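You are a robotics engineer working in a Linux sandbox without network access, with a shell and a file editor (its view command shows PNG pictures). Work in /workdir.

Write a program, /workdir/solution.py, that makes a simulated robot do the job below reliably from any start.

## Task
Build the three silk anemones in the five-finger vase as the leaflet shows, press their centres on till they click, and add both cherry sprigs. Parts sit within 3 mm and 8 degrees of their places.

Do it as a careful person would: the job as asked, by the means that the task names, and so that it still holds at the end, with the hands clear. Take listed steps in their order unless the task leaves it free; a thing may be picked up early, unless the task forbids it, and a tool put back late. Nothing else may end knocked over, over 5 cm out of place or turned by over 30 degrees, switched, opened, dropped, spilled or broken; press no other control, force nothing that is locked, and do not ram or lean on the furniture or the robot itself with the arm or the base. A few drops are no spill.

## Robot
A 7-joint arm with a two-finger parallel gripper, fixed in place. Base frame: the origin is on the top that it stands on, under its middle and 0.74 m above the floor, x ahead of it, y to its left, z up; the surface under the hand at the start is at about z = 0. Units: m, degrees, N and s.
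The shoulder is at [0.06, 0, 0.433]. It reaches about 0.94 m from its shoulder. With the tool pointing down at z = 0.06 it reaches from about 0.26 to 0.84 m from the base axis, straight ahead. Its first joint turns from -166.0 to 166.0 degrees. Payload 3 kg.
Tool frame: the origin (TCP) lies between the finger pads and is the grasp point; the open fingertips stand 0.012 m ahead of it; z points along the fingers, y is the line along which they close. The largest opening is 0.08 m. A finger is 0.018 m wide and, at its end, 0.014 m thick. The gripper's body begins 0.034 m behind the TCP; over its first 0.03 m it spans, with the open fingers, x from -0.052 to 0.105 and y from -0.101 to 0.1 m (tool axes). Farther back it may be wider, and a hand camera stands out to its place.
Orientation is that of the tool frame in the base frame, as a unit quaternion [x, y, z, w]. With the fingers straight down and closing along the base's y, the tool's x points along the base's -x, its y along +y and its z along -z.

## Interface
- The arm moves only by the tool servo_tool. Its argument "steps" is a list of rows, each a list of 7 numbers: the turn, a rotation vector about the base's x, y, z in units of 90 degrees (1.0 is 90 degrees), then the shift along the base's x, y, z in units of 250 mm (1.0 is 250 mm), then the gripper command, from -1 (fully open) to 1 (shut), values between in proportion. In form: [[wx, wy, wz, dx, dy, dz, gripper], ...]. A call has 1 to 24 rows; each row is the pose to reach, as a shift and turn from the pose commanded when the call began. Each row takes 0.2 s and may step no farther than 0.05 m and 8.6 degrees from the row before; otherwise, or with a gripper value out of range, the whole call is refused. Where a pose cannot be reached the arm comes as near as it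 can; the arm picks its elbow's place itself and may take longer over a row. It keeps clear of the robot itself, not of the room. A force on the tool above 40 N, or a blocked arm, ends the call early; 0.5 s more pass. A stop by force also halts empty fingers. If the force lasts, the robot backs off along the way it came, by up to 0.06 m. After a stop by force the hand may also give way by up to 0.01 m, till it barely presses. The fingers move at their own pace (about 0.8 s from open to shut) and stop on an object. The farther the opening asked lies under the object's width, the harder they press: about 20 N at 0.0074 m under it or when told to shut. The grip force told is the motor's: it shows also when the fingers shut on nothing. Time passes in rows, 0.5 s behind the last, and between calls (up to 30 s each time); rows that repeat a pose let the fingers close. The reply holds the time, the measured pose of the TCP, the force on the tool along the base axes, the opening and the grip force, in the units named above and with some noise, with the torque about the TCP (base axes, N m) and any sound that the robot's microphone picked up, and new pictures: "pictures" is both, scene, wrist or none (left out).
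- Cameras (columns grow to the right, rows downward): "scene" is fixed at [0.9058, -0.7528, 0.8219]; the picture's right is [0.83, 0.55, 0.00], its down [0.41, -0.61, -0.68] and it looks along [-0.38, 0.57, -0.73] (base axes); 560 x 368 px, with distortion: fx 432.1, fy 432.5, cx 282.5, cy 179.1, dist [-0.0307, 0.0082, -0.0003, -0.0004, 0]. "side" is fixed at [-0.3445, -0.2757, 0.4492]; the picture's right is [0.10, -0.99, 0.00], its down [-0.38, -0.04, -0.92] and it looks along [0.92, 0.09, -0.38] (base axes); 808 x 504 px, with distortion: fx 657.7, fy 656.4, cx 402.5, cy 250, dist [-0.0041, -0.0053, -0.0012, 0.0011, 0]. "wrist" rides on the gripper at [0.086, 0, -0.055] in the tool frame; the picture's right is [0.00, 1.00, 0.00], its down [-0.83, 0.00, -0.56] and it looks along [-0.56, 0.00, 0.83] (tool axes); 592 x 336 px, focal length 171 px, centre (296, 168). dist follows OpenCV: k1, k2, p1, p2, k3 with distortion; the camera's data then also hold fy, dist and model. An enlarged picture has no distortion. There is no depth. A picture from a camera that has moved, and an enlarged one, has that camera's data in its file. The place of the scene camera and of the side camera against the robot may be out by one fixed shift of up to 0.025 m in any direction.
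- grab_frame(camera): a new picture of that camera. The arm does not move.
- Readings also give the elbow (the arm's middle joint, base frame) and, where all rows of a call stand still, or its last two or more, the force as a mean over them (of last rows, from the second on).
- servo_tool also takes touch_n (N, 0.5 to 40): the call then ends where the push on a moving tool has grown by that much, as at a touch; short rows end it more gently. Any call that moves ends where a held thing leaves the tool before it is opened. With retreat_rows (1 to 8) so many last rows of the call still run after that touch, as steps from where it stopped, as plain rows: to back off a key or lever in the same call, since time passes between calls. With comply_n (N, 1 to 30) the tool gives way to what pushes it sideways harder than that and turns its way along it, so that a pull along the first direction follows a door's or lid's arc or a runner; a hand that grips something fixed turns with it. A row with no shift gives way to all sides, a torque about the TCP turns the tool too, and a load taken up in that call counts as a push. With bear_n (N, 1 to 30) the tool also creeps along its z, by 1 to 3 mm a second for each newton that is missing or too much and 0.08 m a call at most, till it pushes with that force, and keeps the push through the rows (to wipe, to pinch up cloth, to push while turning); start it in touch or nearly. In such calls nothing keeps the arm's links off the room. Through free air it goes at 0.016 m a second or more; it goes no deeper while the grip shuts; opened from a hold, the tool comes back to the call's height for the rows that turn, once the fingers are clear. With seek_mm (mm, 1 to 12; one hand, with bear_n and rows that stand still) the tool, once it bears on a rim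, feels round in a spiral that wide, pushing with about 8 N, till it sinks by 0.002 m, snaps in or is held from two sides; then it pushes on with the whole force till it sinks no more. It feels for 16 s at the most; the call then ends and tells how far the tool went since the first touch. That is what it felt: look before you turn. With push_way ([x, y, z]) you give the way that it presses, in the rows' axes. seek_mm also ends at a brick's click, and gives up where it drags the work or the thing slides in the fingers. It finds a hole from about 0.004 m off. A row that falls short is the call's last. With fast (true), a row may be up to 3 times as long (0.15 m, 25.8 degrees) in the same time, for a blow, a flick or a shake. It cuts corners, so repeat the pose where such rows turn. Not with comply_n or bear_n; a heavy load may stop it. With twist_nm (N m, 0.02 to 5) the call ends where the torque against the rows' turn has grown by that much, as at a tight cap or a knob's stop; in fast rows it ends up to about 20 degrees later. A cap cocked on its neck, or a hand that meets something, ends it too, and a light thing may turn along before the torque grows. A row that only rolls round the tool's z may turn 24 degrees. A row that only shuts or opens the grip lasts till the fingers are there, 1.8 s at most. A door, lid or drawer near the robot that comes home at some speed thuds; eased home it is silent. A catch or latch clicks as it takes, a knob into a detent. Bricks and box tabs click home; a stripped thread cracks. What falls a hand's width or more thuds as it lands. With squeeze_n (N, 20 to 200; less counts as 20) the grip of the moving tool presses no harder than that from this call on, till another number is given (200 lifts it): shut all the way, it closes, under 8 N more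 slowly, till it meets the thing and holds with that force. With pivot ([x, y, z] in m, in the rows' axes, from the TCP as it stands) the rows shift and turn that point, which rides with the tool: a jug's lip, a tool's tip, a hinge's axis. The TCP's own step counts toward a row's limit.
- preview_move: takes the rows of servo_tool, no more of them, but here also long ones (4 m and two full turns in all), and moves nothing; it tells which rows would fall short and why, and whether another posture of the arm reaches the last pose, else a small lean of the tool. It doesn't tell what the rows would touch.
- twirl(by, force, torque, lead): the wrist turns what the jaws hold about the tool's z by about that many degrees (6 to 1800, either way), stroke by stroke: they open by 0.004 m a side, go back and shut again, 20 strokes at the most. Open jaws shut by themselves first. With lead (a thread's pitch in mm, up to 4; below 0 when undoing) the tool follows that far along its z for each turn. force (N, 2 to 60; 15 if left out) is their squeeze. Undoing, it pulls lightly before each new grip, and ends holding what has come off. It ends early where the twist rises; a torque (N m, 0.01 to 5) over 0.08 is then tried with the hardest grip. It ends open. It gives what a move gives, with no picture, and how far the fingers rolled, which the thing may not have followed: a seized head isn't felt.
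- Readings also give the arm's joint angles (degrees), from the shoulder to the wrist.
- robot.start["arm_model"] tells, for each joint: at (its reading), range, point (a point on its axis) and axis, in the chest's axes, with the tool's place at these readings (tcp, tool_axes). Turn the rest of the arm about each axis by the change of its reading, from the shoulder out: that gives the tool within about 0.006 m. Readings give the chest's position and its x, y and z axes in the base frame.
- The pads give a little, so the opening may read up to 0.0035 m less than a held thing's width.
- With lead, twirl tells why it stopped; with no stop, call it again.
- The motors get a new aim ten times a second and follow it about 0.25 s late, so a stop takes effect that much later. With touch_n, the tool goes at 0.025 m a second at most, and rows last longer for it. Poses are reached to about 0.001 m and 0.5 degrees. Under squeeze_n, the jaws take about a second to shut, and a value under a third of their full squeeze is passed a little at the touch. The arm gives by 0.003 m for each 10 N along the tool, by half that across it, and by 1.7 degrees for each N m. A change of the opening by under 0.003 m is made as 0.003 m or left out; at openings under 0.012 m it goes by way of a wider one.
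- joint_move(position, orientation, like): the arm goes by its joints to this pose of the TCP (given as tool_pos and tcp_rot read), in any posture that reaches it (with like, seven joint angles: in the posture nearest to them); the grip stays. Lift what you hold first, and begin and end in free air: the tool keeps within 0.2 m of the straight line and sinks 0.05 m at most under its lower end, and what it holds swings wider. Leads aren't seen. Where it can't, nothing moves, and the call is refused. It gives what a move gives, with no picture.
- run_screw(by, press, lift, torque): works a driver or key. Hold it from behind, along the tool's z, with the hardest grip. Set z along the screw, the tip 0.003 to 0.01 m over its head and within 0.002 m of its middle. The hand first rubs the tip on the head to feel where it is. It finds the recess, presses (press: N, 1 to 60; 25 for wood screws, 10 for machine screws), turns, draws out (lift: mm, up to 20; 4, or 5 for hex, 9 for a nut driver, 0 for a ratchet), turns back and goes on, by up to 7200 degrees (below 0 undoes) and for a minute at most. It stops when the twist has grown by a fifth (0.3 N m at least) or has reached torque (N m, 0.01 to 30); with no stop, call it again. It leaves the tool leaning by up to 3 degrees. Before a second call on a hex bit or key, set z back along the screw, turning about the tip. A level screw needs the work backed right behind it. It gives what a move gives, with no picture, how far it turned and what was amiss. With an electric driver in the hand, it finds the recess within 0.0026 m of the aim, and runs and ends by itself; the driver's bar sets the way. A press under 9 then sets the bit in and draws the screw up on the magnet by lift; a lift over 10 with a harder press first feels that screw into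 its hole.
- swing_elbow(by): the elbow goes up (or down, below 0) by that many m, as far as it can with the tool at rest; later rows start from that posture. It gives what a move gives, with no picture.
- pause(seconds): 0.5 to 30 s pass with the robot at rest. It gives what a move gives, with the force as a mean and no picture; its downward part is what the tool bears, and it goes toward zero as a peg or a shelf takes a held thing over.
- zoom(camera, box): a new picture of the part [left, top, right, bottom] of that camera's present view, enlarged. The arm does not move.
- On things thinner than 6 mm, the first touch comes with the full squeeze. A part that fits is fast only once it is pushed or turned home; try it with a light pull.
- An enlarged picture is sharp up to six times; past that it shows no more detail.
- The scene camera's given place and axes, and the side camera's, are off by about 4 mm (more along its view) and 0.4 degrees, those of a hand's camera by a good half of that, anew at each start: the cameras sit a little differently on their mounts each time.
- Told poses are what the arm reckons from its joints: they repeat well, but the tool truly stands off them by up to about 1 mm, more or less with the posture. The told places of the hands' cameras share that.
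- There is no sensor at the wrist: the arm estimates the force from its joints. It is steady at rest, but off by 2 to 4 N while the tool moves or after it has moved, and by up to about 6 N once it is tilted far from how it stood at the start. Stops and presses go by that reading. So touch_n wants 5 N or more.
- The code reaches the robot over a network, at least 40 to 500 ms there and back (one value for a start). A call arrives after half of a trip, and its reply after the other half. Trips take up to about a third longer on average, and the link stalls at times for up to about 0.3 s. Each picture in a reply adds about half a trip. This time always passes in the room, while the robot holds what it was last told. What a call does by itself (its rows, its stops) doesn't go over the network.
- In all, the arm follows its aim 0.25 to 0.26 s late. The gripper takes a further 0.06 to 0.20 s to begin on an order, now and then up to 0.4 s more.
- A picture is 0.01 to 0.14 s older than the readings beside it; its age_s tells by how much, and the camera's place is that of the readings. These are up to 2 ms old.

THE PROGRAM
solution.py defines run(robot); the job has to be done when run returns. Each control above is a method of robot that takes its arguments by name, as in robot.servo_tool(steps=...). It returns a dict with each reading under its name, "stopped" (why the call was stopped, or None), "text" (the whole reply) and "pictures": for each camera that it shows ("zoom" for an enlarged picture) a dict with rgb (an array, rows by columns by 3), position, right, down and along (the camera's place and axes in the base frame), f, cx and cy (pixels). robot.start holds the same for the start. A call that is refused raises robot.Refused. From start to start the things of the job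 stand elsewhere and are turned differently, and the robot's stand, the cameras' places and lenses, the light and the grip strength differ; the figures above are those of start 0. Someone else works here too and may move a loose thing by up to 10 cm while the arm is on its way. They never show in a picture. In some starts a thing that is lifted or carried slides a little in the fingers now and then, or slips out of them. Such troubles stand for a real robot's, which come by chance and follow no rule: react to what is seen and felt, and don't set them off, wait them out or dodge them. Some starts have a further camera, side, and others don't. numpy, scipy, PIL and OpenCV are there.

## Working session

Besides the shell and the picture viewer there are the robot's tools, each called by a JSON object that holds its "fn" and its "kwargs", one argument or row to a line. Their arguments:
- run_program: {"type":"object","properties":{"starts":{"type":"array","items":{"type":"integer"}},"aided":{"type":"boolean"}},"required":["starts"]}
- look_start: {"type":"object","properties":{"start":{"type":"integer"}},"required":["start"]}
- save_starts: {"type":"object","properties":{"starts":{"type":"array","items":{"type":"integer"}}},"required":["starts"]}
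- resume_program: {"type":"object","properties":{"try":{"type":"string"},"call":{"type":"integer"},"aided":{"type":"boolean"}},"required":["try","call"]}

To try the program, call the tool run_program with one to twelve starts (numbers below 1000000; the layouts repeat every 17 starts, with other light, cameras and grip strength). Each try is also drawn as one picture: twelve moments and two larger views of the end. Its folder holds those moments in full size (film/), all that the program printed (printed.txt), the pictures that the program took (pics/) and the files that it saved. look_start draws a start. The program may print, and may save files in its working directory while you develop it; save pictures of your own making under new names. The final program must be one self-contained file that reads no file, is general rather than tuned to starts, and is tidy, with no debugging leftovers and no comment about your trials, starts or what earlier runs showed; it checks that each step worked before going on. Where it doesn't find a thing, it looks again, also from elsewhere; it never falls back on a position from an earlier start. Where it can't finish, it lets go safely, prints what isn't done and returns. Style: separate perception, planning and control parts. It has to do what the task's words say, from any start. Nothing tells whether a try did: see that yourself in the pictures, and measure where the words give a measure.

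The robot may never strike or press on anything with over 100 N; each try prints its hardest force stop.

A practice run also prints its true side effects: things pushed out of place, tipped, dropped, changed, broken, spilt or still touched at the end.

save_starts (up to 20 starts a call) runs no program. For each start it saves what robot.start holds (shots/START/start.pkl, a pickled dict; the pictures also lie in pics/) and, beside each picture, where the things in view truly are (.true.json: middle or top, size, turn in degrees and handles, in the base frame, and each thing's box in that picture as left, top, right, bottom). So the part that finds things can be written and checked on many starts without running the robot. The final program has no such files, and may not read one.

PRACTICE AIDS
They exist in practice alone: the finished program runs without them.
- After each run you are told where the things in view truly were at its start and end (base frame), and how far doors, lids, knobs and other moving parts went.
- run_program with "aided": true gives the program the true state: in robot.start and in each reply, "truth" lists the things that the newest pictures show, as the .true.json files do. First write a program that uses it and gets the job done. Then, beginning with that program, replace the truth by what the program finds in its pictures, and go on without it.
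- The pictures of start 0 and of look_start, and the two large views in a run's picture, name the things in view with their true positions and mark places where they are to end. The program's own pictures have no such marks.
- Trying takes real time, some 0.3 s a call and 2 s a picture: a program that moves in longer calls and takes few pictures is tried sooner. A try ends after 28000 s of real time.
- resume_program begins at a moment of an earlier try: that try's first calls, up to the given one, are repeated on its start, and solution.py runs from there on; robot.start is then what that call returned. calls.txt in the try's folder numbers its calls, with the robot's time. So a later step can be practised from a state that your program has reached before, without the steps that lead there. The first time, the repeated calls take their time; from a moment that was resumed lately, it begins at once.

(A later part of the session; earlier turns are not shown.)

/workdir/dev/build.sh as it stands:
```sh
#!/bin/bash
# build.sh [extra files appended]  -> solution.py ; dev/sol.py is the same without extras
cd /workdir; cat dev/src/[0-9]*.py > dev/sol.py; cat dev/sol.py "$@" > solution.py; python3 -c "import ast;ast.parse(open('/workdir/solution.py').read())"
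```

```bash
cd /workdir; cat dev/src/42_mover.py dev/src/46_lookout.py
```

```text
class Mover:
    """Takes the hand, with what it holds, through the known scene."""

    def __init__(self, robot, scene):
        self.arm, self.kin, self.scene = Arm(robot), Kinematics(robot.start), scene
        self.planner = Planner(self.kin, self.arm.mount)
        self.part = self.held = None     # what the fingers hold, and its spot in tool axes
        self.trail = []                  # the postures that the arm has passed through

    @property
    def load(self):
        return None if self.part is None else Load(self.part.kind, self.held)

    def space(self, without=()):
        return Space(self.kin, self.scene.spheres(without), self.scene.walls(), self.scene.table)

    def unknown_space(self):
        """Before the room is known: high over the table, and inside each long edge that may have a wall."""
        table = self.scene.table
        walls = [(table.share(0, side) - side * table.across * 0.02, -side * table.across) for side in (1, -1)]
        walls = [wall for wall in walls
                 if Space(self.kin, [], [wall]).gap(self.arm.q[None], Arm.FULL_OPENING)[0] > -0.06]
        lid = sheet(table.share(-1, -1) + UP * 0.2, *(2 * Table.HALF[:, None] * [table.along, table.across]), 0.08)
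        lid = lid[np.linalg.norm((lid - self.kin.shoulder)[:, :2], axis=1) > 0.2]
        return Space(self.kin, balls(lid, 0.06), walls)

    def check_hold(self):
        if self.part is not None and (self.arm.slipped or self.arm.opening < self.part.kind.widths[0]):
            self.arm.grip(0.0)
            if self.arm.opening < Arm.SHUT:
                part, near = self.part, self.held.in_base(self.arm.pose).foot
                self.part = self.held = None
                raise Missing(part, near)

    def let_go(self):
        width = open_width(self.part.kind)
        self.part = self.held = None
        self.arm.ease_open(width)

    def catches(self, part, held):
        """Shut the fingers to feel whether the part that they let go has stayed between them."""
        self.arm.grip(0.0)
        if self.arm.opening > Arm.SHUT:
            self.part, self.held = part, held
        return self.part is not None

    def rise(self, height):
        self.arm.line(self.arm.aim.shifted(UP * max(height - self.arm.aim.p[2], 0.0)), rest=0)

    def withdraw(self):
        """Take the hand well away from the flowers."""
        arm, yaws = self.arm, YAWS[::2]
        if not self.reach(self.planner.view(self.space(), self.scene.vase.mouth(2).at(0.1), 0.3, yaws, (35, 25, 45),
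                                            arm.q, arm.opening, self.load, np.zeros(len(yaws)))):
            self.rise(0.3)

    def reach(self, plan, space=None):
        """Go to the plan's pose in free air; whether there was a way."""
        way = plan and find_way(space or self.space(), self.arm.opening, self.load, self.arm.q, plan.q, self.trail)
        return bool(way) and all(self._hop(q) for q in way)

    def travel(self, plan):
        if not self.reach(plan):
            raise Trouble("no free way for the arm")

    def _hop(self, q, splits=3):
        """One straight move of the joints; in halves where the arm won't take it whole."""
        arm, pose = self.arm, self.kin.forward(q)
        arrived = arm.joint_move(pose, q)
        if arrived is None and splits:
            return self._hop((arm.q + q) / 2, splits - 1) and self._hop(q, splits - 1)
        if arrived is None:
            arrived = arm.line(pose)
        self.trail.append(arm.q)
        self.check_hold()
        return arrived


# ======================================================================================
# Control: looking
# ======================================================================================

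class Lookout:
    """Takes the hand's camera to where things can be seen, and keeps the scene up to date."""

    def __init__(self, mover):
        self.mover, self.arm, self.planner, self.scene = mover, mover.arm, mover.planner, mover.scene
        self.overviews = 0

    def look_at(self, part, margin):
        kind, spot = part.kind, part.spot
        return self.arm.look(np.vstack([circle(spot.at(height), spot.axis, kind.radius + margin, 8)
                                        for height in (part.sunk - margin / 2, kind.height + margin / 2)]))

    def from_sides(self, target, distance, shot, count=2, slants=(25, 15, 35), yaws=YAWS[::2], costs=0.0):
        """Pictures of the target, each from another side."""
        space, pictures, costs = self.mover.space(), [], np.zeros(len(yaws)) + costs
        for _ in range(count + 1):
            plans = (self.planner.view(space, target, distance + farther, yaws, steep, self.arm.q, self.arm.opening,
                                       self.mover.load, costs)
                     for farther, steep in ((0, slants), (0.06, (*slants, 45)), (0.13, (*slants, 45))))
            plan = len(pictures) < count and next(filter(None, plans), None)
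            if not plan:
                break
            if self.mover.reach(plan, space):
                pictures.append(shot())
            costs += 20 * np.maximum(heading(yaws) @ unit(plan.ready.R[:, 0] * [-1, -1, 0]) - 0.3, 0)
        return pictures

    # ---- the table as a whole ----

    def overview(self):
        """Pictures of the whole table from high above, from other places than the last time."""
        table, arm, pictures = self.scene.table, self.arm, []
        if self.scene.known:
            space = self.mover.space()
        else:
            self.mover.rise(0.33)
            space = self.mover.unknown_space()
        outward = np.sign(table.along @ (table.middle - self.mover.kin.shoulder))
        under = ((0.5, 0.3), (0.7, 0.5), (0.35, 0.1))[self.overviews % 3]
        self.overviews += 1
        for place in np.array([(0, 1), (1, 1), (1, -1), (0, -1), (-1, -1), (-1, 1)]) * outward:
            target = table.share(*(place * [0.6, 0.5]))
            plan = self.planner.overhead(space, table.share(*(place * under)), target, table.along * outward,
                                         arm.q, arm.opening, self.mover.load)
            if self.mover.reach(plan, space):
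                pictures.append(arm.look_ahead(target))
        if not pictures:
            raise Trouble("the arm can't get above the table")
        return pictures

    def survey(self, first_pictures):
        """Find the table and all that stands on it."""
        scene, arm = self.scene, self.arm
        scene.table = find_table(first_pictures) or find_table(arm.look_from_afar())
        if scene.table is None:
            raise Trouble("the table isn't to be seen")
        for _ in range(4):
            pictures = self.overview()
            arm.cast = np.median([picture.own_cast() for picture in pictures], 0)
            scene.table = find_table(pictures) or scene.table
            self.note_fixtures(pictures)
            if scene.known and self.locate_vase(calibrate=True):
                break
        else:
            raise Trouble("the vase, the rack and the leaflet aren't all to be seen")
        self.note_fixtures([picture.correct(arm.camera_error) for picture in pictures], keep_vase=True)
        scene.loose += find_loose(pictures, scene.table, scene.screens())
        self.look_at_rack()

    def note_fixtures(self, pictures, keep_vase=False):
        scene = self.scene
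        scene.leaflet = find_leaflet(pictures, scene.table) or scene.leaflet
        vase = None if keep_vase else find_vase(pictures, scene.table)
        if vase is not None:
            scene.move_vase(vase)
        rack = find_rack(pictures, scene.table, scene.vase)
        if rack is not None and (scene.rack is None or rack.apart(scene.rack) > 0.012):
            scene.loose = [part for part in scene.loose if not part.sunk] + [
                Part(LONG_STEM, "", rack.hole(index), Rack.DEPTH) for index in range(len(Rack.HOLES))]
        scene.rack = rack or scene.rack

    def look_again(self, doubt_vase=False):
        """A new overview; whatever has moved is noted anew or forgotten. Returns its pictures."""
        scene = self.scene
        pictures = self.overview()
        vase = find_vase(pictures, scene.table)
        moved = vase is not None and vase.apart(scene.vase) > 0.012
        self.note_fixtures(pictures, keep_vase=not moved)
        scene.loose = [part for part in scene.loose if not shows_gone(part, pictures)]
        if moved or doubt_vase:
            self.locate_vase()
        return pictures

    def locate_vase(self, calibrate=False):
        """Measure the vase from several sides, and with it how the hand's camera sits; whether all views agree."""
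        scene, arm, vase = self.scene, self.arm, self.scene.vase
        turns = np.radians(np.arange(0, 360, 15))
        pictures = self.from_sides(vase.mouth(2).foot, 0.15 if calibrate else 0.27,
                                   lambda: arm.look(vase.spheres()[-70:, :3]), 4 if calibrate else 2, (35, 25, 15),
                                   vase.yaw + np.pi / 4 + turns, 0.5 * np.abs(np.sin(2 * turns)))
        if not pictures:
            return False
        vase, fit = fit_vase(vase, pictures, 0.012, np.array([0.003] * 3 + [0.12] * 3) * calibrate,
                             [tube for tube, stack in enumerate(scene.stacks) if stack],
                             scene.screens([vase] + [part for part in scene.loose if not part.colour]))
        if min(fit.supports) < 0.35 or any(bare_views(pictures, vase.mouth(tube).foot) for tube in (0, 4)):
            return False
        arm.camera_error = fit.camera_error
        scene.move_vase(vase)
        return True

    def look_at_rack(self):
        """Note anew what stands in the rack."""
        scene, rack = self.scene, self.scene.rack
        corners = rack.place([(along, 0, height) for along in (-0.11, 0.11) for height in (0.0, 0.17)])
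        turns = np.radians([side + turn_ for side in (90, 270) for turn_ in (0, -20, 20, -40, 40)])
        pictures = self.from_sides(corners.mean(0), 0.27, lambda: self.arm.look(corners), 1, (40, 30),
                                   rack.yaw + turns, np.abs(np.cos(turns)))
        if pictures:
            scene.loose = [part for part in scene.loose if not part.sunk] + find_racked(pictures, rack)

    # ---- a part that has gone astray ----

    def find(self, kind, colour, near=None):
        """Look for one more such part: in the rack, round a place, then all over the table."""
        scene, arm, tried = self.scene, self.arm, []
        count = len(scene.stock(kind, colour))
        looks = [self.look_again, self.look_again]
        if near is not None:
            near = near * [1, 1, 0]
            looks.insert(0, lambda: self.from_sides(near, 0.33, lambda: arm.look_ahead(near), slants=(10, 20, 30)))
        for look in looks:
            if kind in RODS:
                self.look_at_rack()
            if len(scene.stock(kind, colour)) > count:
                return True
            places = stray_places(kind, colour, look(), scene.table, scene.screens())
            for place in [place for place in places
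                          if all(np.linalg.norm(place - other) > 0.008 for other in tried)][:3]:
                tried.append(place)
                if self.examine(kind, colour, place):
                    return True
        return False

    def examine(self, kind, colour, place):
        """Look closely at a place; whether a part lies there that wasn't known."""
        scene, target = self.scene, place + UP * 0.008
        distance, size = (0.24, 0.1) if kind in RODS else (0.19, kind.radius + 0.025)
        pictures = self.from_sides(target, distance, lambda: self.arm.look(circle(target, UP, size, 8)))
        if pictures and kind not in RODS:
            place = next((other for other in stray_places(kind, colour, pictures, scene.table, scene.screens())
                          if np.linalg.norm(other - place) < 0.03), place)
        part = pictures and fit_fallen(kind, colour, resting_spots(kind, place, pictures), pictures, scene.screens())
        if not part or any(np.linalg.norm(part.middle - other.middle) < 0.008 for other in scene.stock(kind, colour)):
            return False
        scene.loose.append(part)
        return True

    # ---- close looks from where the hand is ----

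    def measure(self, part, radius):
        """Look at a part that rests on the table or in the rack; whether it is there, as far as that shows."""
        picture, upright = self.look_at(part, radius), part.spot.axis[2] > 0.9
        spot, fit = fit_resting(part, picture, radius, self.scene.screens([part]))
        if fit.support >= (SURE if upright else 0.3) and fit.visible > 0.1:
            part.spot = spot
            return True
        if part.kind is SPRIG:
            return blossoms_show(picture, part.spot)
        return radius < 0.005 and (fit.support > 0.25 or fit.visible <= 0.1)

    def confirm(self, part):
        """Measure a part from two sides on which nothing hides it."""
        shown = self.from_sides(part.middle, 0.15 + part.kind.height / 2, lambda: self.measure(part, 0.012))
        if not (shown and all(shown)):
            raise Missing(part, part.middle)

    def measure_held(self):
        """Look at the held part: how far it has moved in the fingers, None if it can't be made out."""
        mover, part, before = self.mover, self.mover.part, self.mover.held
        part.spot, part.sunk = before.in_base(self.arm.pose), 0.0
        spot, fit = fit_held(part, self.look_at(part, 0.008), self.scene.screens([self.scene.vase]))
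        if fit.support < (0.3 if part.kind in RODS else SURE):
            return None
        part.spot, mover.held = spot, spot.in_tool(self.arm.pose)
        return np.linalg.norm(mover.held.foot - before.foot) + 0.03 * np.linalg.norm(mover.held.axis - before.axis)

    def measure_entry(self, tube):
        """Look at the mouth or the pin that the held part goes to; None if its place shows without it."""
        scene, stack, entry = self.scene, self.scene.stacks[tube], self.scene.entry(tube)
        blockers = np.vstack([scene.screens(stack + [scene.vase]), self.mover.part.spheres()])
        if not stack:
            spot, fit = fit_mouth(entry, [self.arm.look(circle(entry.foot, entry.axis, 0.025, 8))], 0.005, blockers)
            return entry if fit.visible < 0.1 else spot if fit.support > 0.3 else None
        picture = self.arm.look(np.vstack([circle(entry.at(z), entry.axis, 0.018, 8) for z in (0.004, -0.035)]))
        fit = fit_pin(stack, [picture], 0.005, blockers)
        if fit.support <= 0.3:
            return None
        scene.move_stack(tube, fit.move)
        return scene.entry(tube)

    def still_holds(self, tube, depth):
        """Whether the held part, this deep under its entry, is still where it was in the fingers."""
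        scene, part = self.scene, self.mover.part
        shown = replace(part, spot=self.mover.held.in_base(self.arm.pose), sunk=max(depth, 0.0) * (part.kind in RODS))
        picture = self.look_at(shown, 0.025 if part.kind in RODS else 0.008)
        return still_held(shown, picture, scene.screens(scene.stacks[tube] + [scene.vase]))

    def sees_home(self, tube, part, from_sides=False):
        """Whether the part shows at its seat, from where the hand is or from two other sides."""
        scene, stack = self.scene, self.scene.stacks[tube]
        if from_sides:
            pictures = self.from_sides(part.spot.at(part.kind.height), 0.14, lambda: self.look_at(part, 0.01))
        else:
            pictures = [self.look_at(part, 0.01)]
        return bool(pictures) and sits_home(part, stack, pictures, scene.screens(stack + [scene.vase]))
```

```bash
cd /workdir; dev/build.sh dev/dbg.py; python3 -c "import ast;ast.parse(open('solution.py').read())"; wc solution.py; cat dev/rep.py; pgrep -fa python | head
```

```text
  2920  16913 145526 solution.py
"""rep.py run... : short report of events in the runs' logs"""
import sys,glob,re
for r in sys.argv[1:]:
  for d in sorted(glob.glob(f'/workdir/runs/{int(r):03d}_*' if r.isdigit() else f'/workdir/runs/{r}')):
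    L=open(d+'/log.txt').read().split('\n'); step=''; out=[]; low=[]; last=None
    for l in L:
        m=re.match(r'\[(\d+)\] (.*)',l)
        if not m: continue
        n,t=m.groups(); t=t.strip()
        if t.startswith('do_step '): step=t[8:].split(' cpu')[0]; continue
        bad='!!' in t or t.startswith(('FALLEN','Traceback','posture off')) or ('heard' in t and 'snap' not in t) or (t.startswith('~') and 'TOUCH' not in t and 'snap' not in t)
        if t.startswith('DEPTH'):
            v=[float(x) for x in re.findall(r'-?\d+\.\d+',t)]; bad=v[1]-v[0]>2.5
        if t.startswith('PRESS'): bad=not t.startswith(('PRESS 12','PRESS 16'))
        m=re.match(r'fit (\S+) (\[.*?\]) sup (\S+)',t)
        if m and float(m[3])<0.45 and not re.search('fit_held|fit_fallen',m[1]): low.append(f"{m[1].replace('fit_','').replace('measure','m').replace('part<','')}{m[2]}{m[3]}")
        if bad:
            t=re.sub(r' +',' ',t.replace('!! ','').replace('; the commanded pose is now the measured one',''))[:90]
            if step!=last: out.append(f"\n  {step}:"); last=step
            out.append(f" [{n}] {t};")
    print(d.split('/')[-1], '' if 'Traceback' not in '\n'.join(L) else L[-3][:120], ''.join(out))
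    if low: print('  low:',' '.join(low))
```

{"fn": "run_program", "kwargs": {
  "starts": [145,146,147,148,149,150,151,152,153,154,155,156],
  "aided": true
}}

```text
start 145: the program ran to its end; ended at 959 s after 627 calls; force stops 0; side effects: none; picture: runs/065_start145/film.png
truly, at the start (base frame, m): five-finger vase middle [0.439, -0.241, 0.04], turned -9.0 degrees; short flower stem middle [0.092, -0.161, 0.065], turned -1.0 degrees; calyx middle [0.285, -0.36, 0.005], turned 35.0 degrees; large petal ring middle [0.672, -0.285, 0.009], turned 131.0 degrees; small petal ring middle [0.796, -0.104, 0.008], turned 151.0 degrees; long flower stem middle [0.224, -0.163, 0.083], turned -1.0 degrees; calyx middle [0.284, -0.303, 0.005], turned 5.0 degrees; large petal ring middle [0.79, -0.262, 0.009], turned -111.0 degrees; small petal ring middle [0.576, -0.402, 0.008], turned -72.0 degrees; short flower stem middle [0.136, -0.161, 0.065], turned -1.0 degrees; calyx middle [0.339, -0.116, 0.005], turned 26.0 degrees; large petal ring middle [0.393, -0.367, 0.009], turned -87.0 degrees; small petal ring middle [0.423, -0.075, 0.008], turned -43.0 degrees; cherry blossom sprig middle [0.268, -0.164, 0.063], turned -1.0 degrees; cherry blossom sprig middle [0.18, -0.162, 0.063], turned -1.0 degrees; flower centre middle [0.233, -0.03, 0.01], turned -40.0 degrees
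truly, at the end (base frame, m): five-finger vase middle [0.439, -0.241, 0.04], turned -9.0 degrees; short flower stem middle [0.53, -0.256, 0.106], turned 58.0 degrees; calyx middle [0.336, -0.225, 0.142], turned 97.0 degrees; large petal ring middle [0.545, -0.258, 0.155], turned 128.0 degrees; small petal ring middle [0.546, -0.259, 0.158], turned 106.0 degrees; long flower stem middle [0.439, -0.241, 0.126], turned -2.0 degrees; calyx middle [0.541, -0.257, 0.142], turned 16.0 degrees; large petal ring middle [0.439, -0.241, 0.196], turned -113.0 degrees; small petal ring middle [0.439, -0.241, 0.199], turned -54.0 degrees; short flower stem middle [0.347, -0.226, 0.106], turned -9.0 degrees; calyx middle [0.439, -0.242, 0.182], turned -3.0 degrees; large petal ring middle [0.332, -0.224, 0.155], turned -39.0 degrees; small petal ring middle [0.331, -0.224, 0.158], turned -56.0 degrees; cherry blossom sprig middle [0.393, -0.234, 0.105], turned 46.0 degrees; cherry blossom sprig middle [0.484, -0.248, 0.105], turned 17.0 degrees; flower centre middle [0.439, -0.241, 0.206], turned -118.0 degrees
Done: three anemones and two sprigs stand in the vase.

start 146: the program ran to its end; ended at 973 s after 659 calls; force stops 0; side effects: none; picture: runs/065_start146/film.png
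truly, at the start (base frame, m): five-finger vase middle [0.484, -0.325, 0.04], turned -4.0 degrees; short flower stem middle [0.076, -0.246, 0.065], turned 12.0 degrees; calyx middle [0.338, -0.371, 0.005], turned -2.0 degrees; large petal ring middle [0.658, -0.273, 0.009], turned -142.0 degrees; small petal ring middle [0.677, -0.129, 0.008], turned -82.0 degrees; long flower stem middle [0.205, -0.219, 0.083], turned 12.0 degrees; calyx middle [0.036, -0.309, 0.005], turned 66.0 degrees; large petal ring middle [0.782, -0.306, 0.009], turned 91.0 degrees; small petal ring middle [0.872, -0.162, 0.008], turned 174.0 degrees; short flower stem middle [0.119, -0.237, 0.065], turned 12.0 degrees; calyx middle [0.239, -0.344, 0.005], turned 27.0 degrees; large petal ring middle [0.539, -0.142, 0.009], turned 56.0 degrees; small petal ring middle [0.695, -0.375, 0.008], turned 29.0 degrees; cherry blossom sprig middle [0.248, -0.21, 0.063], turned 12.0 degrees; cherry blossom sprig middle [0.162, -0.228, 0.063], turned 12.0 degrees; flower centre middle [0.444, -0.248, 0.01], turned -46.0 degrees
truly, at the end (base frame, m): five-finger vase middle [0.484, -0.325, 0.04], turned -4.0 degrees; short flower stem middle [0.577, -0.332, 0.106], turned 75.0 degrees; calyx middle [0.485, -0.325, 0.182], turned 57.0 degrees; large petal ring middle [0.591, -0.333, 0.156], turned 168.0 degrees; small petal ring middle [0.592, -0.333, 0.158], turned -140.0 degrees; long flower stem middle [0.485, -0.325, 0.126], turned 14.0 degrees; calyx middle [0.381, -0.318, 0.142], turned 116.0 degrees; large petal ring middle [0.484, -0.326, 0.196], turned 83.0 degrees; small petal ring middle [0.484, -0.325, 0.199], turned -76.0 degrees; short flower stem middle [0.392, -0.319, 0.106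], turned 103.0 degrees; calyx middle [0.588, -0.333, 0.142], turned 57.0 degrees; large petal ring middle [0.377, -0.317, 0.156], turned 59.0 degrees; small petal ring middle [0.377, -0.317, 0.158], turned 28.0 degrees; cherry blossom sprig middle [0.531, -0.329, 0.105], turned 24.0 degrees; cherry blossom sprig middle [0.439, -0.322, 0.106], turned -106.0 degrees; flower centre middle [0.485, -0.325, 0.206], turned -27.0 degrees
Done: three anemones and two sprigs stand in the vase.

start 147: the program ran to its end; ended at 927 s after 615 calls; force stops 0; side effects: none; picture: runs/065_start147/film.png
truly, at the start (base frame, m): five-finger vase middle [0.374, -0.292, 0.04], turned 168.0 degrees; short flower stem middle [0.153, -0.191, 0.065], turned 0.0 degrees; calyx middle [0.095, -0.279, 0.005], turned -75.0 degrees; large petal ring middle [0.753, -0.262, 0.009], turned 31.0 degrees; small petal ring middle [0.776, -0.405, 0.008], turned -158.0 degrees; long flower stem middle [0.285, -0.192, 0.083], turned 0.0 degrees; calyx middle [0.205, -0.257, 0.005], turned -62.0 degrees; large petal ring middle [0.641, -0.284, 0.009], turned 137.0 degrees; small petal ring middle [0.514, -0.404, 0.008], turned 149.0 degrees; short flower stem middle [0.197, -0.192, 0.065], turned 0.0 degrees; calyx middle [0.169, -0.386, 0.005], turned -54.0 degrees; large petal ring middle [0.52, -0.098, 0.009], turned 62.0 degrees; small petal ring middle [0.624, -0.191, 0.008], turned -138.0 degrees; cherry blossom sprig middle [0.329, -0.192, 0.063], turned 0.0 degrees; cherry blossom sprig middle [0.241, -0.192, 0.063], turned 0.0 degrees; flower centre middle [0.149, -0.269, 0.01], turned 140.0 degrees
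truly, at the end (base frame, m): five-finger vase middle [0.374, -0.292, 0.04], turned 168.0 degrees; short flower stem middle [0.284, -0.273, 0.106], turned -3.0 degrees; calyx middle [0.273, -0.271, 0.142], turned -85.0 degrees; large petal ring middle [0.479, -0.315, 0.155], turned 23.0 degrees; small petal ring middle [0.48, -0.315, 0.158], turned -146.0 degrees; long flower stem middle [0.374, -0.292, 0.126], turned -30.0 degrees; calyx middle [0.374, -0.293, 0.182], turned 5.0 degrees; large petal ring middle [0.374, -0.292, 0.196], turned 84.0 degrees; small petal ring middle [0.374, -0.293, 0.199], turned 159.0 degrees; short flower stem middle [0.464, -0.312, 0.106], turned -37.0 degrees; calyx middle [0.476, -0.314, 0.142], turned -34.0 degrees; large petal ring middle [0.269, -0.27, 0.155], turned -138.0 degrees; small petal ring middle [0.268, -0.27, 0.158], turned 33.0 degrees; cherry blossom sprig middle [0.419, -0.302, 0.105], turned 20.0 degrees; cherry blossom sprig middle [0.329, -0.283, 0.105], turned 48.0 degrees; flower centre middle [0.267, -0.269, 0.165], turned 109.0 degrees
Done: three anemones and two sprigs stand in the vase.

start 148: the program ran to its end; ended at 859 s after 692 calls; force stops 0; side effects: none; picture: runs/065_start148/film.png
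truly, at the start (base frame, m): five-finger vase middle [0.394, -0.004, 0.04], turned -79.0 degrees; short flower stem middle [0.066, -0.169, 0.065], turned -6.0 degrees; calyx middle [0.233, -0.265, 0.005], turned 31.0 degrees; large petal ring middle [0.76, -0.308, 0.009], turned -168.0 degrees; small petal ring middle [0.532, -0.364, 0.008], turned -27.0 degrees; long flower stem middle [0.197, -0.183, 0.083], turned -6.0 degrees; calyx middle [0.3, -0.049, 0.005], turned 120.0 degrees; large petal ring middle [0.605, -0.223, 0.009], turned -90.0 degrees; small petal ring middle [0.859, -0.165, 0.008], turned 72.0 degrees; short flower stem middle [0.11, -0.174, 0.065], turned -6.0 degrees; calyx middle [0.428, -0.216, 0.005], turned 77.0 degrees; large petal ring middle [0.702, -0.198, 0.009], turned 120.0 degrees; small petal ring middle [0.607, -0.298, 0.008], turned -11.0 degrees; cherry blossom sprig middle [0.241, -0.187, 0.063], turned -6.0 degrees; cherry blossom sprig middle [0.153, -0.178, 0.063], turned -6.0 degrees; flower centre middle [0.343, -0.338, 0.01], turned -145.0 degrees
truly, at the end (base frame, m): five-finger vase middle [0.394, -0.004, 0.04], turned -79.0 degrees; short flower stem middle [0.411, -0.095, 0.106], turned 82.0 degrees; calyx middle [0.413, -0.106, 0.142], turned 49.0 degrees; large petal ring middle [0.414, -0.109, 0.156], turned -178.0 degrees; small petal ring middle [0.414, -0.11, 0.159], turned -27.0 degrees; long flower stem middle [0.394, -0.004, 0.126], turned 43.0 degrees; calyx middle [0.394, -0.004, 0.182], turned 159.0 degrees; large petal ring middle [0.394, -0.004, 0.196], turned -111.0 degrees; small petal ring middle [0.394, -0.004, 0.199], turned -67.0 degrees; short flower stem middle [0.376, 0.087, 0.106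], turned 5.0 degrees; calyx middle [0.374, 0.098, 0.142], turned 120.0 degrees; large petal ring middle [0.373, 0.102, 0.155], turned -178.0 degrees; small petal ring middle [0.373, 0.102, 0.158], turned 71.0 degrees; cherry blossom sprig middle [0.402, -0.049, 0.105], turned 5.0 degrees; cherry blossom sprig middle [0.385, 0.041, 0.105], turned 130.0 degrees; flower centre middle [0.414, -0.112, 0.165], turned -112.0 degrees
Done: three anemones and two sprigs stand in the vase.

start 149: the program ran to its end; ended at 940 s after 753 calls; force stops 0; side effects: none; picture: runs/065_start149/film.png
truly, at the start (base frame, m): five-finger vase middle [0.36, -0.176, 0.04], turned 97.0 degrees; short flower stem middle [0.042, -0.283, 0.065], turned 14.0 degrees; calyx middle [0.361, -0.374, 0.005], turned -121.0 degrees; large petal ring middle [0.667, -0.127, 0.009], turned 27.0 degrees; small petal ring middle [0.502, -0.379, 0.008], turned 118.0 degrees; long flower stem middle [0.17, -0.252, 0.083], turned 14.0 degrees; calyx middle [0.174, -0.364, 0.005], turned 1.0 degrees; large petal ring middle [0.663, -0.351, 0.009], turned 67.0 degrees; small petal ring middle [0.863, -0.17, 0.008], turned -2.0 degrees; short flower stem middle [0.084, -0.273, 0.065], turned 14.0 degrees; calyx middle [0.11, -0.426, 0.005], turned -16.0 degrees; large petal ring middle [0.554, -0.275, 0.009], turned 66.0 degrees; small petal ring middle [0.77, -0.321, 0.008], turned -69.0 degrees; cherry blossom sprig middle [0.213, -0.241, 0.063], turned 14.0 degrees; cherry blossom sprig middle [0.127, -0.262, 0.063], turned 14.0 degrees; flower centre middle [0.192, -0.076, 0.01], turned 106.0 degrees
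truly, at the end (base frame, m): five-finger vase middle [0.36, -0.176, 0.04], turned 97.0 degrees; short flower stem middle [0.371, -0.268, 0.106], turned 128.0 degrees; calyx middle [0.347, -0.073, 0.142], turned -92.0 degrees; large petal ring middle [0.373, -0.284, 0.155], turned -11.0 degrees; small petal ring middle [0.373, -0.285, 0.158], turned 110.0 degrees; long flower stem middle [0.36, -0.176, 0.126], turned 5.0 degrees; calyx middle [0.36, -0.176, 0.182], turned 131.0 degrees; large petal ring middle [0.359, -0.176, 0.196], turned 58.0 degrees; small petal ring middle [0.36, -0.176, 0.199], turned -28.0 degrees; short flower stem middle [0.349, -0.084, 0.106], turned 116.0 degrees; calyx middle [0.372, -0.28, 0.142], turned 24.0 degrees; large petal ring middle [0.346, -0.07, 0.156], turned 105.0 degrees; small petal ring middle [0.347, -0.069, 0.158], turned 81.0 degrees; cherry blossom sprig middle [0.365, -0.222, 0.106], turned 14.0 degrees; cherry blossom sprig middle [0.354, -0.13, 0.105], turned -178.0 degrees; flower centre middle [0.347, -0.068, 0.165], turned 72.0 degrees
Done: three anemones and two sprigs stand in the vase.

start 150: the program ran to its end; ended at 963 s after 718 calls; force stops 0; side effects: none; picture: runs/065_start150/film.png
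truly, at the start (base frame, m): five-finger vase middle [0.393, -0.195, 0.04], turned -180.0 degrees; short flower stem middle [0.064, -0.153, 0.065], turned -6.0 degrees; calyx middle [-0.019, -0.188, 0.005], turned 17.0 degrees; large petal ring middle [0.403, -0.397, 0.009], turned -15.0 degrees; small petal ring middle [0.716, -0.272, 0.008], turned -37.0 degrees; long flower stem middle [0.195, -0.167, 0.083], turned -6.0 degrees; calyx middle [0.394, -0.096, 0.005], turned 112.0 degrees; large petal ring middle [0.831, -0.208, 0.009], turned 25.0 degrees; small petal ring middle [0.556, -0.246, 0.008], turned -12.0 degrees; short flower stem middle [0.108, -0.157, 0.065], turned -6.0 degrees; calyx middle [0.271, -0.408, 0.005], turned 153.0 degrees; large petal ring middle [0.559, -0.361, 0.009], turned 108.0 degrees; small petal ring middle [0.748, -0.403, 0.008], turned -32.0 degrees; cherry blossom sprig middle [0.239, -0.171, 0.063], turned -6.0 degrees; cherry blossom sprig middle [0.152, -0.162, 0.063], turned -6.0 degrees; flower centre middle [0.188, -0.034, 0.01], turned 127.0 degrees
truly, at the end (base frame, m): five-finger vase middle [0.393, -0.195, 0.04], turned -180.0 degrees; short flower stem middle [0.3, -0.195, 0.106], turned 59.0 degrees; calyx middle [0.393, -0.195, 0.182], turned 84.0 degrees; large petal ring middle [0.285, -0.196, 0.155], turned 58.0 degrees; small petal ring middle [0.284, -0.196, 0.158], turned -6.0 degrees; long flower stem middle [0.393, -0.195, 0.126], turned 13.0 degrees; calyx middle [0.497, -0.194, 0.142], turned 111.0 degrees; large petal ring middle [0.393, -0.195, 0.196], turned 115.0 degrees; small petal ring middle [0.393, -0.195, 0.199], turned -53.0 degrees; short flower stem middle [0.485, -0.195,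 0.106], turned 76.0 degrees; calyx middle [0.289, -0.195, 0.142], turned 173.0 degrees; large petal ring middle [0.5, -0.194, 0.156], turned 108.0 degrees; small petal ring middle [0.501, -0.195, 0.158], turned -2.0 degrees; cherry blossom sprig middle [0.439, -0.195, 0.106], turned -132.0 degrees; cherry blossom sprig middle [0.347, -0.195, 0.105], turned -30.0 degrees; flower centre middle [0.503, -0.194, 0.165], turned -23.0 degrees
Done: three anemones and two sprigs stand in the vase.

start 151: the program ran to its end; ended at 860 s after 669 calls; force stops 0; side effects: none; picture: runs/065_start151/film.png
truly, at the start (base frame, m): five-finger vase middle [0.518, -0.197, 0.04], turned 92.0 degrees; short flower stem middle [0.202, -0.087, 0.065], turned -2.0 degrees; calyx middle [0.204, -0.268, 0.005], turned -54.0 degrees; large petal ring middle [0.804, -0.042, 0.009], turned 76.0 degrees; small petal ring middle [0.784, -0.195, 0.008], turned -163.0 degrees; long flower stem middle [0.334, -0.091, 0.083], turned -2.0 degrees; calyx middle [0.17, -0.323, 0.005], turned 99.0 degrees; large petal ring middle [0.701, -0.308, 0.009], turned -153.0 degrees; small petal ring middle [0.613, -0.296, 0.008], turned 94.0 degrees; short flower stem middle [0.246, -0.088, 0.065], turned -2.0 degrees; calyx middle [0.449, -0.021, 0.005], turned -33.0 degrees; large petal ring middle [0.64, -0.103, 0.009], turned -134.0 degrees; small petal ring middle [0.83, -0.128, 0.008], turned 2.0 degrees; cherry blossom sprig middle [0.378, -0.092, 0.063], turned -2.0 degrees; cherry blossom sprig middle [0.29, -0.089, 0.063], turned -2.0 degrees; flower centre middle [0.343, -0.23, 0.01], turned 26.0 degrees
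truly, at the end (base frame, m): five-finger vase middle [0.518, -0.197, 0.04], turned 92.0 degrees; short flower stem middle [0.514, -0.105, 0.106], turned 2.0 degrees; calyx middle [0.517, -0.197, 0.182], turned -1.0 degrees; large petal ring middle [0.522, -0.305, 0.156], turned 36.0 degrees; small petal ring middle [0.522, -0.306, 0.158], turned 166.0 degrees; long flower stem middle [0.518, -0.197, 0.126], turned -32.0 degrees; calyx middle [0.513, -0.093, 0.142], turned -175.0 degrees; large petal ring middle [0.518, -0.197, 0.196], turned -143.0 degrees; small petal ring middle [0.518, -0.197, 0.199], turned 103.0 degrees; short flower stem middle [0.521, -0.29, 0.106], turned -13.0 degrees; calyx middle [0.522, -0.301, 0.142], turned -103.0 degrees; large petal ring middle [0.513, -0.089, 0.155], turned -174.0 degrees; small petal ring middle [0.513, -0.088, 0.158], turned 92.0 degrees; cherry blossom sprig middle [0.519, -0.243, 0.105], turned 60.0 degrees; cherry blossom sprig middle [0.516, -0.151, 0.105], turned 92.0 degrees; flower centre middle [0.513, -0.087, 0.165], turned 87.0 degrees
Done: three anemones and two sprigs stand in the vase.

start 152: the program ran to its end; ended at 849 s after 652 calls; force stops 0; side effects: none; picture: runs/065_start152/film.png
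truly, at the start (base frame, m): five-finger vase middle [0.485, 0.23, 0.04], turned -128.0 degrees; short flower stem middle [0.178, 0.106, 0.065], turned 41.0 degrees; calyx middle [0.291, 0.369, 0.005], turned 99.0 degrees; large petal ring middle [0.752, 0.411, 0.009], turned 48.0 degrees; small petal ring middle [0.684, 0.273, 0.008], turned -66.0 degrees; long flower stem middle [0.277, 0.193, 0.083], turned 41.0 degrees; calyx middle [0.314, 0.052, 0.005], turned -118.0 degrees; large petal ring middle [0.365, 0.296, 0.009], turned 8.0 degrees; small petal ring middle [0.612, 0.161, 0.008], turned 47.0 degrees; short flower stem middle [0.211, 0.135, 0.065], turned 41.0 degrees; calyx middle [0.308, -0.071, 0.005], turned 52.0 degrees; large petal ring middle [0.613, 0.506, 0.009], turned 91.0 degrees; small petal ring middle [0.58, 0.382, 0.008], turned -7.0 degrees; cherry blossom sprig middle [0.311, 0.222, 0.063], turned 41.0 degrees; cherry blossom sprig middle [0.244, 0.164, 0.063], turned 41.0 degrees; flower centre middle [0.475, 0.099, 0.01], turned -149.0 degrees
truly, at the end (base frame, m): five-finger vase middle [0.485, 0.23, 0.04], turned -128.0 degrees; short flower stem middle [0.543, 0.303, 0.106], turned 113.0 degrees; calyx middle [0.421, 0.149, 0.142], turned 110.0 degrees; large petal ring middle [0.419, 0.146, 0.156], turned -71.0 degrees; small petal ring middle [0.418, 0.145, 0.158], turned 2.0 degrees; long flower stem middle [0.485, 0.23, 0.126], turned -1.0 degrees; calyx middle [0.55, 0.312, 0.142], turned -111.0 degrees; large petal ring middle [0.486, 0.23, 0.196], turned 7.0 degrees; small petal ring middle [0.485, 0.23, 0.199], turned 83.0 degrees; short flower stem middle [0.428, 0.158, 0.106], turned 41.0 degrees; calyx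 middle [0.485, 0.23, 0.182], turned 79.0 degrees; large petal ring middle [0.552, 0.315, 0.155], turned 58.0 degrees; small petal ring middle [0.553, 0.315, 0.158], turned -67.0 degrees; cherry blossom sprig middle [0.456, 0.194, 0.105], turned 54.0 degrees; cherry blossom sprig middle [0.514, 0.267, 0.105], turned 82.0 degrees; flower centre middle [0.485, 0.23, 0.206], turned -95.0 degrees
Done: three anemones and two sprigs stand in the vase.

start 153: the program ran to its end; ended at 886 s after 621 calls; force stops 0; side effects: none; picture: runs/065_start153/film.png
truly, at the start (base frame, m): five-finger vase middle [0.414, -0.091, 0.04], turned 113.0 degrees; short flower stem middle [0.116, -0.239, 0.065], turned -5.0 degrees; calyx middle [0.28, -0.115, 0.005], turned -140.0 degrees; large petal ring middle [0.663, -0.184, 0.009], turned -86.0 degrees; small petal ring middle [0.807, -0.299, 0.008], turned -158.0 degrees; long flower stem middle [0.247, -0.25, 0.083], turned -5.0 degrees; calyx middle [0.473, -0.255, 0.005], turned -57.0 degrees; large petal ring middle [0.787, -0.162, 0.009], turned 142.0 degrees; small petal ring middle [0.585, -0.229, 0.008], turned 93.0 degrees; short flower stem middle [0.16, -0.243, 0.065], turned -5.0 degrees; calyx middle [0.35, -0.257, 0.005], turned 139.0 degrees; large petal ring middle [0.692, -0.359, 0.009], turned 139.0 degrees; small petal ring middle [0.496, -0.336, 0.008], turned 37.0 degrees; cherry blossom sprig middle [0.291, -0.254, 0.063], turned -5.0 degrees; cherry blossom sprig middle [0.203, -0.247, 0.063], turned -5.0 degrees; flower centre middle [0.53, -0.238, 0.01], turned 74.0 degrees
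truly, at the end (base frame, m): five-finger vase middle [0.414, -0.091, 0.04], turned 113.0 degrees; short flower stem middle [0.378, -0.005, 0.106], turned 52.0 degrees; calyx middle [0.454, -0.187, 0.142], turned -109.0 degrees; large petal ring middle [0.456, -0.191, 0.155], turned -138.0 degrees; small petal ring middle [0.456, -0.191, 0.158], turned -176.0 degrees; long flower stem middle [0.414, -0.091, 0.126], turned 27.0 degrees; calyx middle [0.374, 0.006, 0.142], turned -57.0 degrees; large petal ring middle [0.415, -0.091, 0.196], turned 139.0 degrees; small petal ring middle [0.414, -0.091, 0.199], turned 114.0 degrees; short flower stem middle [0.45, -0.176, 0.106], turned -6.0 degrees; calyx middle [0.415, -0.091, 0.182], turned 124.0 degrees; large petal ring middle [0.372, 0.009, 0.155], turned -153.0 degrees; small petal ring middle [0.372, 0.01, 0.158], turned 75.0 degrees; cherry blossom sprig middle [0.432, -0.133, 0.106], turned -47.0 degrees; cherry blossom sprig middle [0.396, -0.048, 0.106], turned 133.0 degrees; flower centre middle [0.371, 0.011, 0.165], turned 101.0 degrees
Done: three anemones and two sprigs stand in the vase.

start 154: the program ran to its end; ended at 879 s after 710 calls; force stops 0; side effects: none; picture: runs/065_start154/film.png
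truly, at the start (base frame, m): five-finger vase middle [0.527, -0.178, 0.04], turned 122.0 degrees; short flower stem middle [0.84, -0.119, 0.065], turned 180.0 degrees; calyx middle [0.826, -0.023, 0.005], turned 94.0 degrees; large petal ring middle [0.206, -0.119, 0.009], turned 138.0 degrees; small petal ring middle [0.374, 0.048, 0.008], turned 127.0 degrees; long flower stem middle [0.708, -0.119, 0.083], turned 180.0 degrees; calyx middle [0.82, -0.178, 0.005], turned 41.0 degrees; large petal ring middle [0.197, 0.006, 0.009], turned -102.0 degrees; small petal ring middle [0.552, 0.063, 0.008], turned -147.0 degrees; short flower stem middle [0.796, -0.119, 0.065], turned 180.0 degrees; calyx middle [0.562, -0.024, 0.005], turned -31.0 degrees; large petal ring middle [0.327, -0.071, 0.009], turned -178.0 degrees; small petal ring middle [0.291, 0.007, 0.008], turned -23.0 degrees; cherry blossom sprig middle [0.664, -0.119, 0.063], turned 180.0 degrees; cherry blossom sprig middle [0.752, -0.119, 0.063], turned 180.0 degrees; flower centre middle [0.783, 0.047, 0.01], turned -27.0 degrees
truly, at the end (base frame, m): five-finger vase middle [0.527, -0.178, 0.04], turned 122.0 degrees; short flower stem middle [0.478, -0.1, 0.106], turned -72.0 degrees; calyx middle [0.472, -0.09, 0.142], turned 97.0 degrees; large petal ring middle [0.584, -0.269, 0.155], turned -53.0 degrees; small petal ring middle [0.584, -0.27, 0.158], turned 79.0 degrees; long flower stem middle [0.527, -0.178, 0.126], turned 152.0 degrees; calyx middle [0.527, -0.178, 0.182], turned -40.0 degrees; large petal ring middle [0.527, -0.178, 0.196], turned 178.0 degrees; small petal ring middle [0.527, -0.178, 0.199], turned -175.0 degrees; short flower stem middle [0.576, -0.256,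 0.106], turned 130.0 degrees; calyx middle [0.582, -0.266, 0.142], turned -62.0 degrees; large petal ring middle [0.47, -0.087, 0.156], turned 132.0 degrees; small petal ring middle [0.47, -0.086, 0.158], turned -103.0 degrees; cherry blossom sprig middle [0.551, -0.217, 0.106], turned -156.0 degrees; cherry blossom sprig middle [0.503, -0.139, 0.106], turned 24.0 degrees; flower centre middle [0.469, -0.085, 0.165], turned -35.0 degrees
Done: three anemones and two sprigs stand in the vase.

start 155: the program ran to its end; ended at 1072 s after 685 calls; force stops 0; side effects: none; picture: runs/065_start155/film.png
truly, at the start (base frame, m): five-finger vase middle [0.394, -0.279, 0.04], turned -91.0 degrees; short flower stem middle [0.103, -0.203, 0.065], turned -3.0 degrees; calyx middle [0.229, -0.283, 0.005], turned 49.0 degrees; large petal ring middle [0.532, -0.12, 0.009], turned -122.0 degrees; small petal ring middle [0.597, -0.25, 0.008], turned 172.0 degrees; long flower stem middle [0.235, -0.21, 0.083], turned -3.0 degrees; calyx middle [0.13, -0.344, 0.005], turned -156.0 degrees; large petal ring middle [0.726, -0.169, 0.009], turned -130.0 degrees; small petal ring middle [0.732, -0.269, 0.008], turned -138.0 degrees; short flower stem middle [0.147, -0.205, 0.065], turned -3.0 degrees; calyx middle [0.185, -0.002, 0.005], turned 78.0 degrees; large petal ring middle [0.407, -0.093, 0.009], turned 93.0 degrees; small petal ring middle [0.515, -0.341, 0.008], turned 140.0 degrees; cherry blossom sprig middle [0.279, -0.212, 0.063], turned -3.0 degrees; cherry blossom sprig middle [0.191, -0.208, 0.063], turned -3.0 degrees; flower centre middle [0.49, -0.239, 0.01], turned -149.0 degrees
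truly, at the end (base frame, m): five-finger vase middle [0.394, -0.279, 0.04], turned -91.0 degrees; short flower stem middle [0.396, -0.186, 0.106], turned 33.0 degrees; calyx middle [0.394, -0.279, 0.182], turned 49.0 degrees; large petal ring middle [0.392, -0.386, 0.155], turned -162.0 degrees; small petal ring middle [0.392, -0.387, 0.158], turned 138.0 degrees; long flower stem middle [0.394, -0.279, 0.126], turned -3.0 degrees; calyx middle [0.396, -0.175, 0.142], turned -165.0 degrees; large petal ring middle [0.394, -0.279, 0.196], turned 180.0 degrees; small petal ring middle [0.394, -0.279, 0.199], turned -170.0 degrees; short flower stem middle [0.392, -0.371, 0.106], turned 17.0 degrees; calyx middle [0.392, -0.382, 0.142], turned -10.0 degrees; large petal ring middle [0.396, -0.171, 0.155], turned -66.0 degrees; small petal ring middle [0.396, -0.17, 0.158], turned 100.0 degrees; cherry blossom sprig middle [0.393, -0.325, 0.105], turned -35.0 degrees; cherry blossom sprig middle [0.395, -0.233, 0.105], turned 128.0 degrees; flower centre middle [0.394, -0.279, 0.206], turned -170.0 degrees
Done: three anemones and two sprigs stand in the vase.

start 156: the program ran to its end; ended at 868 s after 705 calls; force stops 0; side effects: none; picture: runs/065_start156/film.png
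truly, at the start (base frame, m): five-finger vase middle [0.451, -0.011, 0.04], turned 95.0 degrees; short flower stem middle [0.177, -0.204, 0.065], turned 20.0 degrees; calyx middle [0.298, -0.323, 0.005], turned -109.0 degrees; large petal ring middle [0.776, -0.167, 0.009], turned -113.0 degrees; small petal ring middle [0.55, -0.08, 0.008], turned 34.0 degrees; long flower stem middle [0.301, -0.159, 0.083], turned 20.0 degrees; calyx middle [0.349, -0.073, 0.005], turned 171.0 degrees; large petal ring middle [0.551, -0.211, 0.009], turned -157.0 degrees; small petal ring middle [0.424, -0.167, 0.008], turned 7.0 degrees; short flower stem middle [0.218, -0.189, 0.065], turned 20.0 degrees; calyx middle [0.207, -0.267, 0.005], turned -12.0 degrees; large petal ring middle [0.387, -0.312, 0.009], turned -149.0 degrees; small petal ring middle [0.637, -0.308, 0.008], turned -49.0 degrees; cherry blossom sprig middle [0.342, -0.144, 0.063], turned 20.0 degrees; cherry blossom sprig middle [0.259, -0.174, 0.063], turned 20.0 degrees; flower centre middle [0.326, 0.001, 0.01], turned -124.0 degrees
truly, at the end (base frame, m): five-finger vase middle [0.451, -0.011, 0.04], turned 95.0 degrees; short flower stem middle [0.442, 0.082, 0.106], turned 34.0 degrees; calyx middle [0.461, -0.115, 0.142], turned -84.0 degrees; large petal ring middle [0.461, -0.119, 0.155], turned -133.0 degrees; small petal ring middle [0.462, -0.119, 0.158], turned 13.0 degrees; long flower stem middle [0.451, -0.011, 0.126], turned 22.0 degrees; calyx middle [0.451, -0.01, 0.182], turned 151.0 degrees; large petal ring middle [0.451, -0.011, 0.196], turned -108.0 degrees; small petal ring middle [0.451, -0.011, 0.199], turned 69.0 degrees; short flower stem middle [0.46, -0.103, 0.106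], turned 5.0 degrees; calyx middle [0.441, 0.093, 0.142], turned 87.0 degrees; large petal ring middle [0.441, 0.097, 0.155], turned -58.0 degrees; small petal ring middle [0.441, 0.098, 0.158], turned 22.0 degrees; cherry blossom sprig middle [0.455, -0.056, 0.106], turned -4.0 degrees; cherry blossom sprig middle [0.447, 0.036, 0.105], turned 126.0 degrees; flower centre middle [0.451, -0.011, 0.206], turned 164.0 degrees
Done: three anemones and two sprigs stand in the vase.
```

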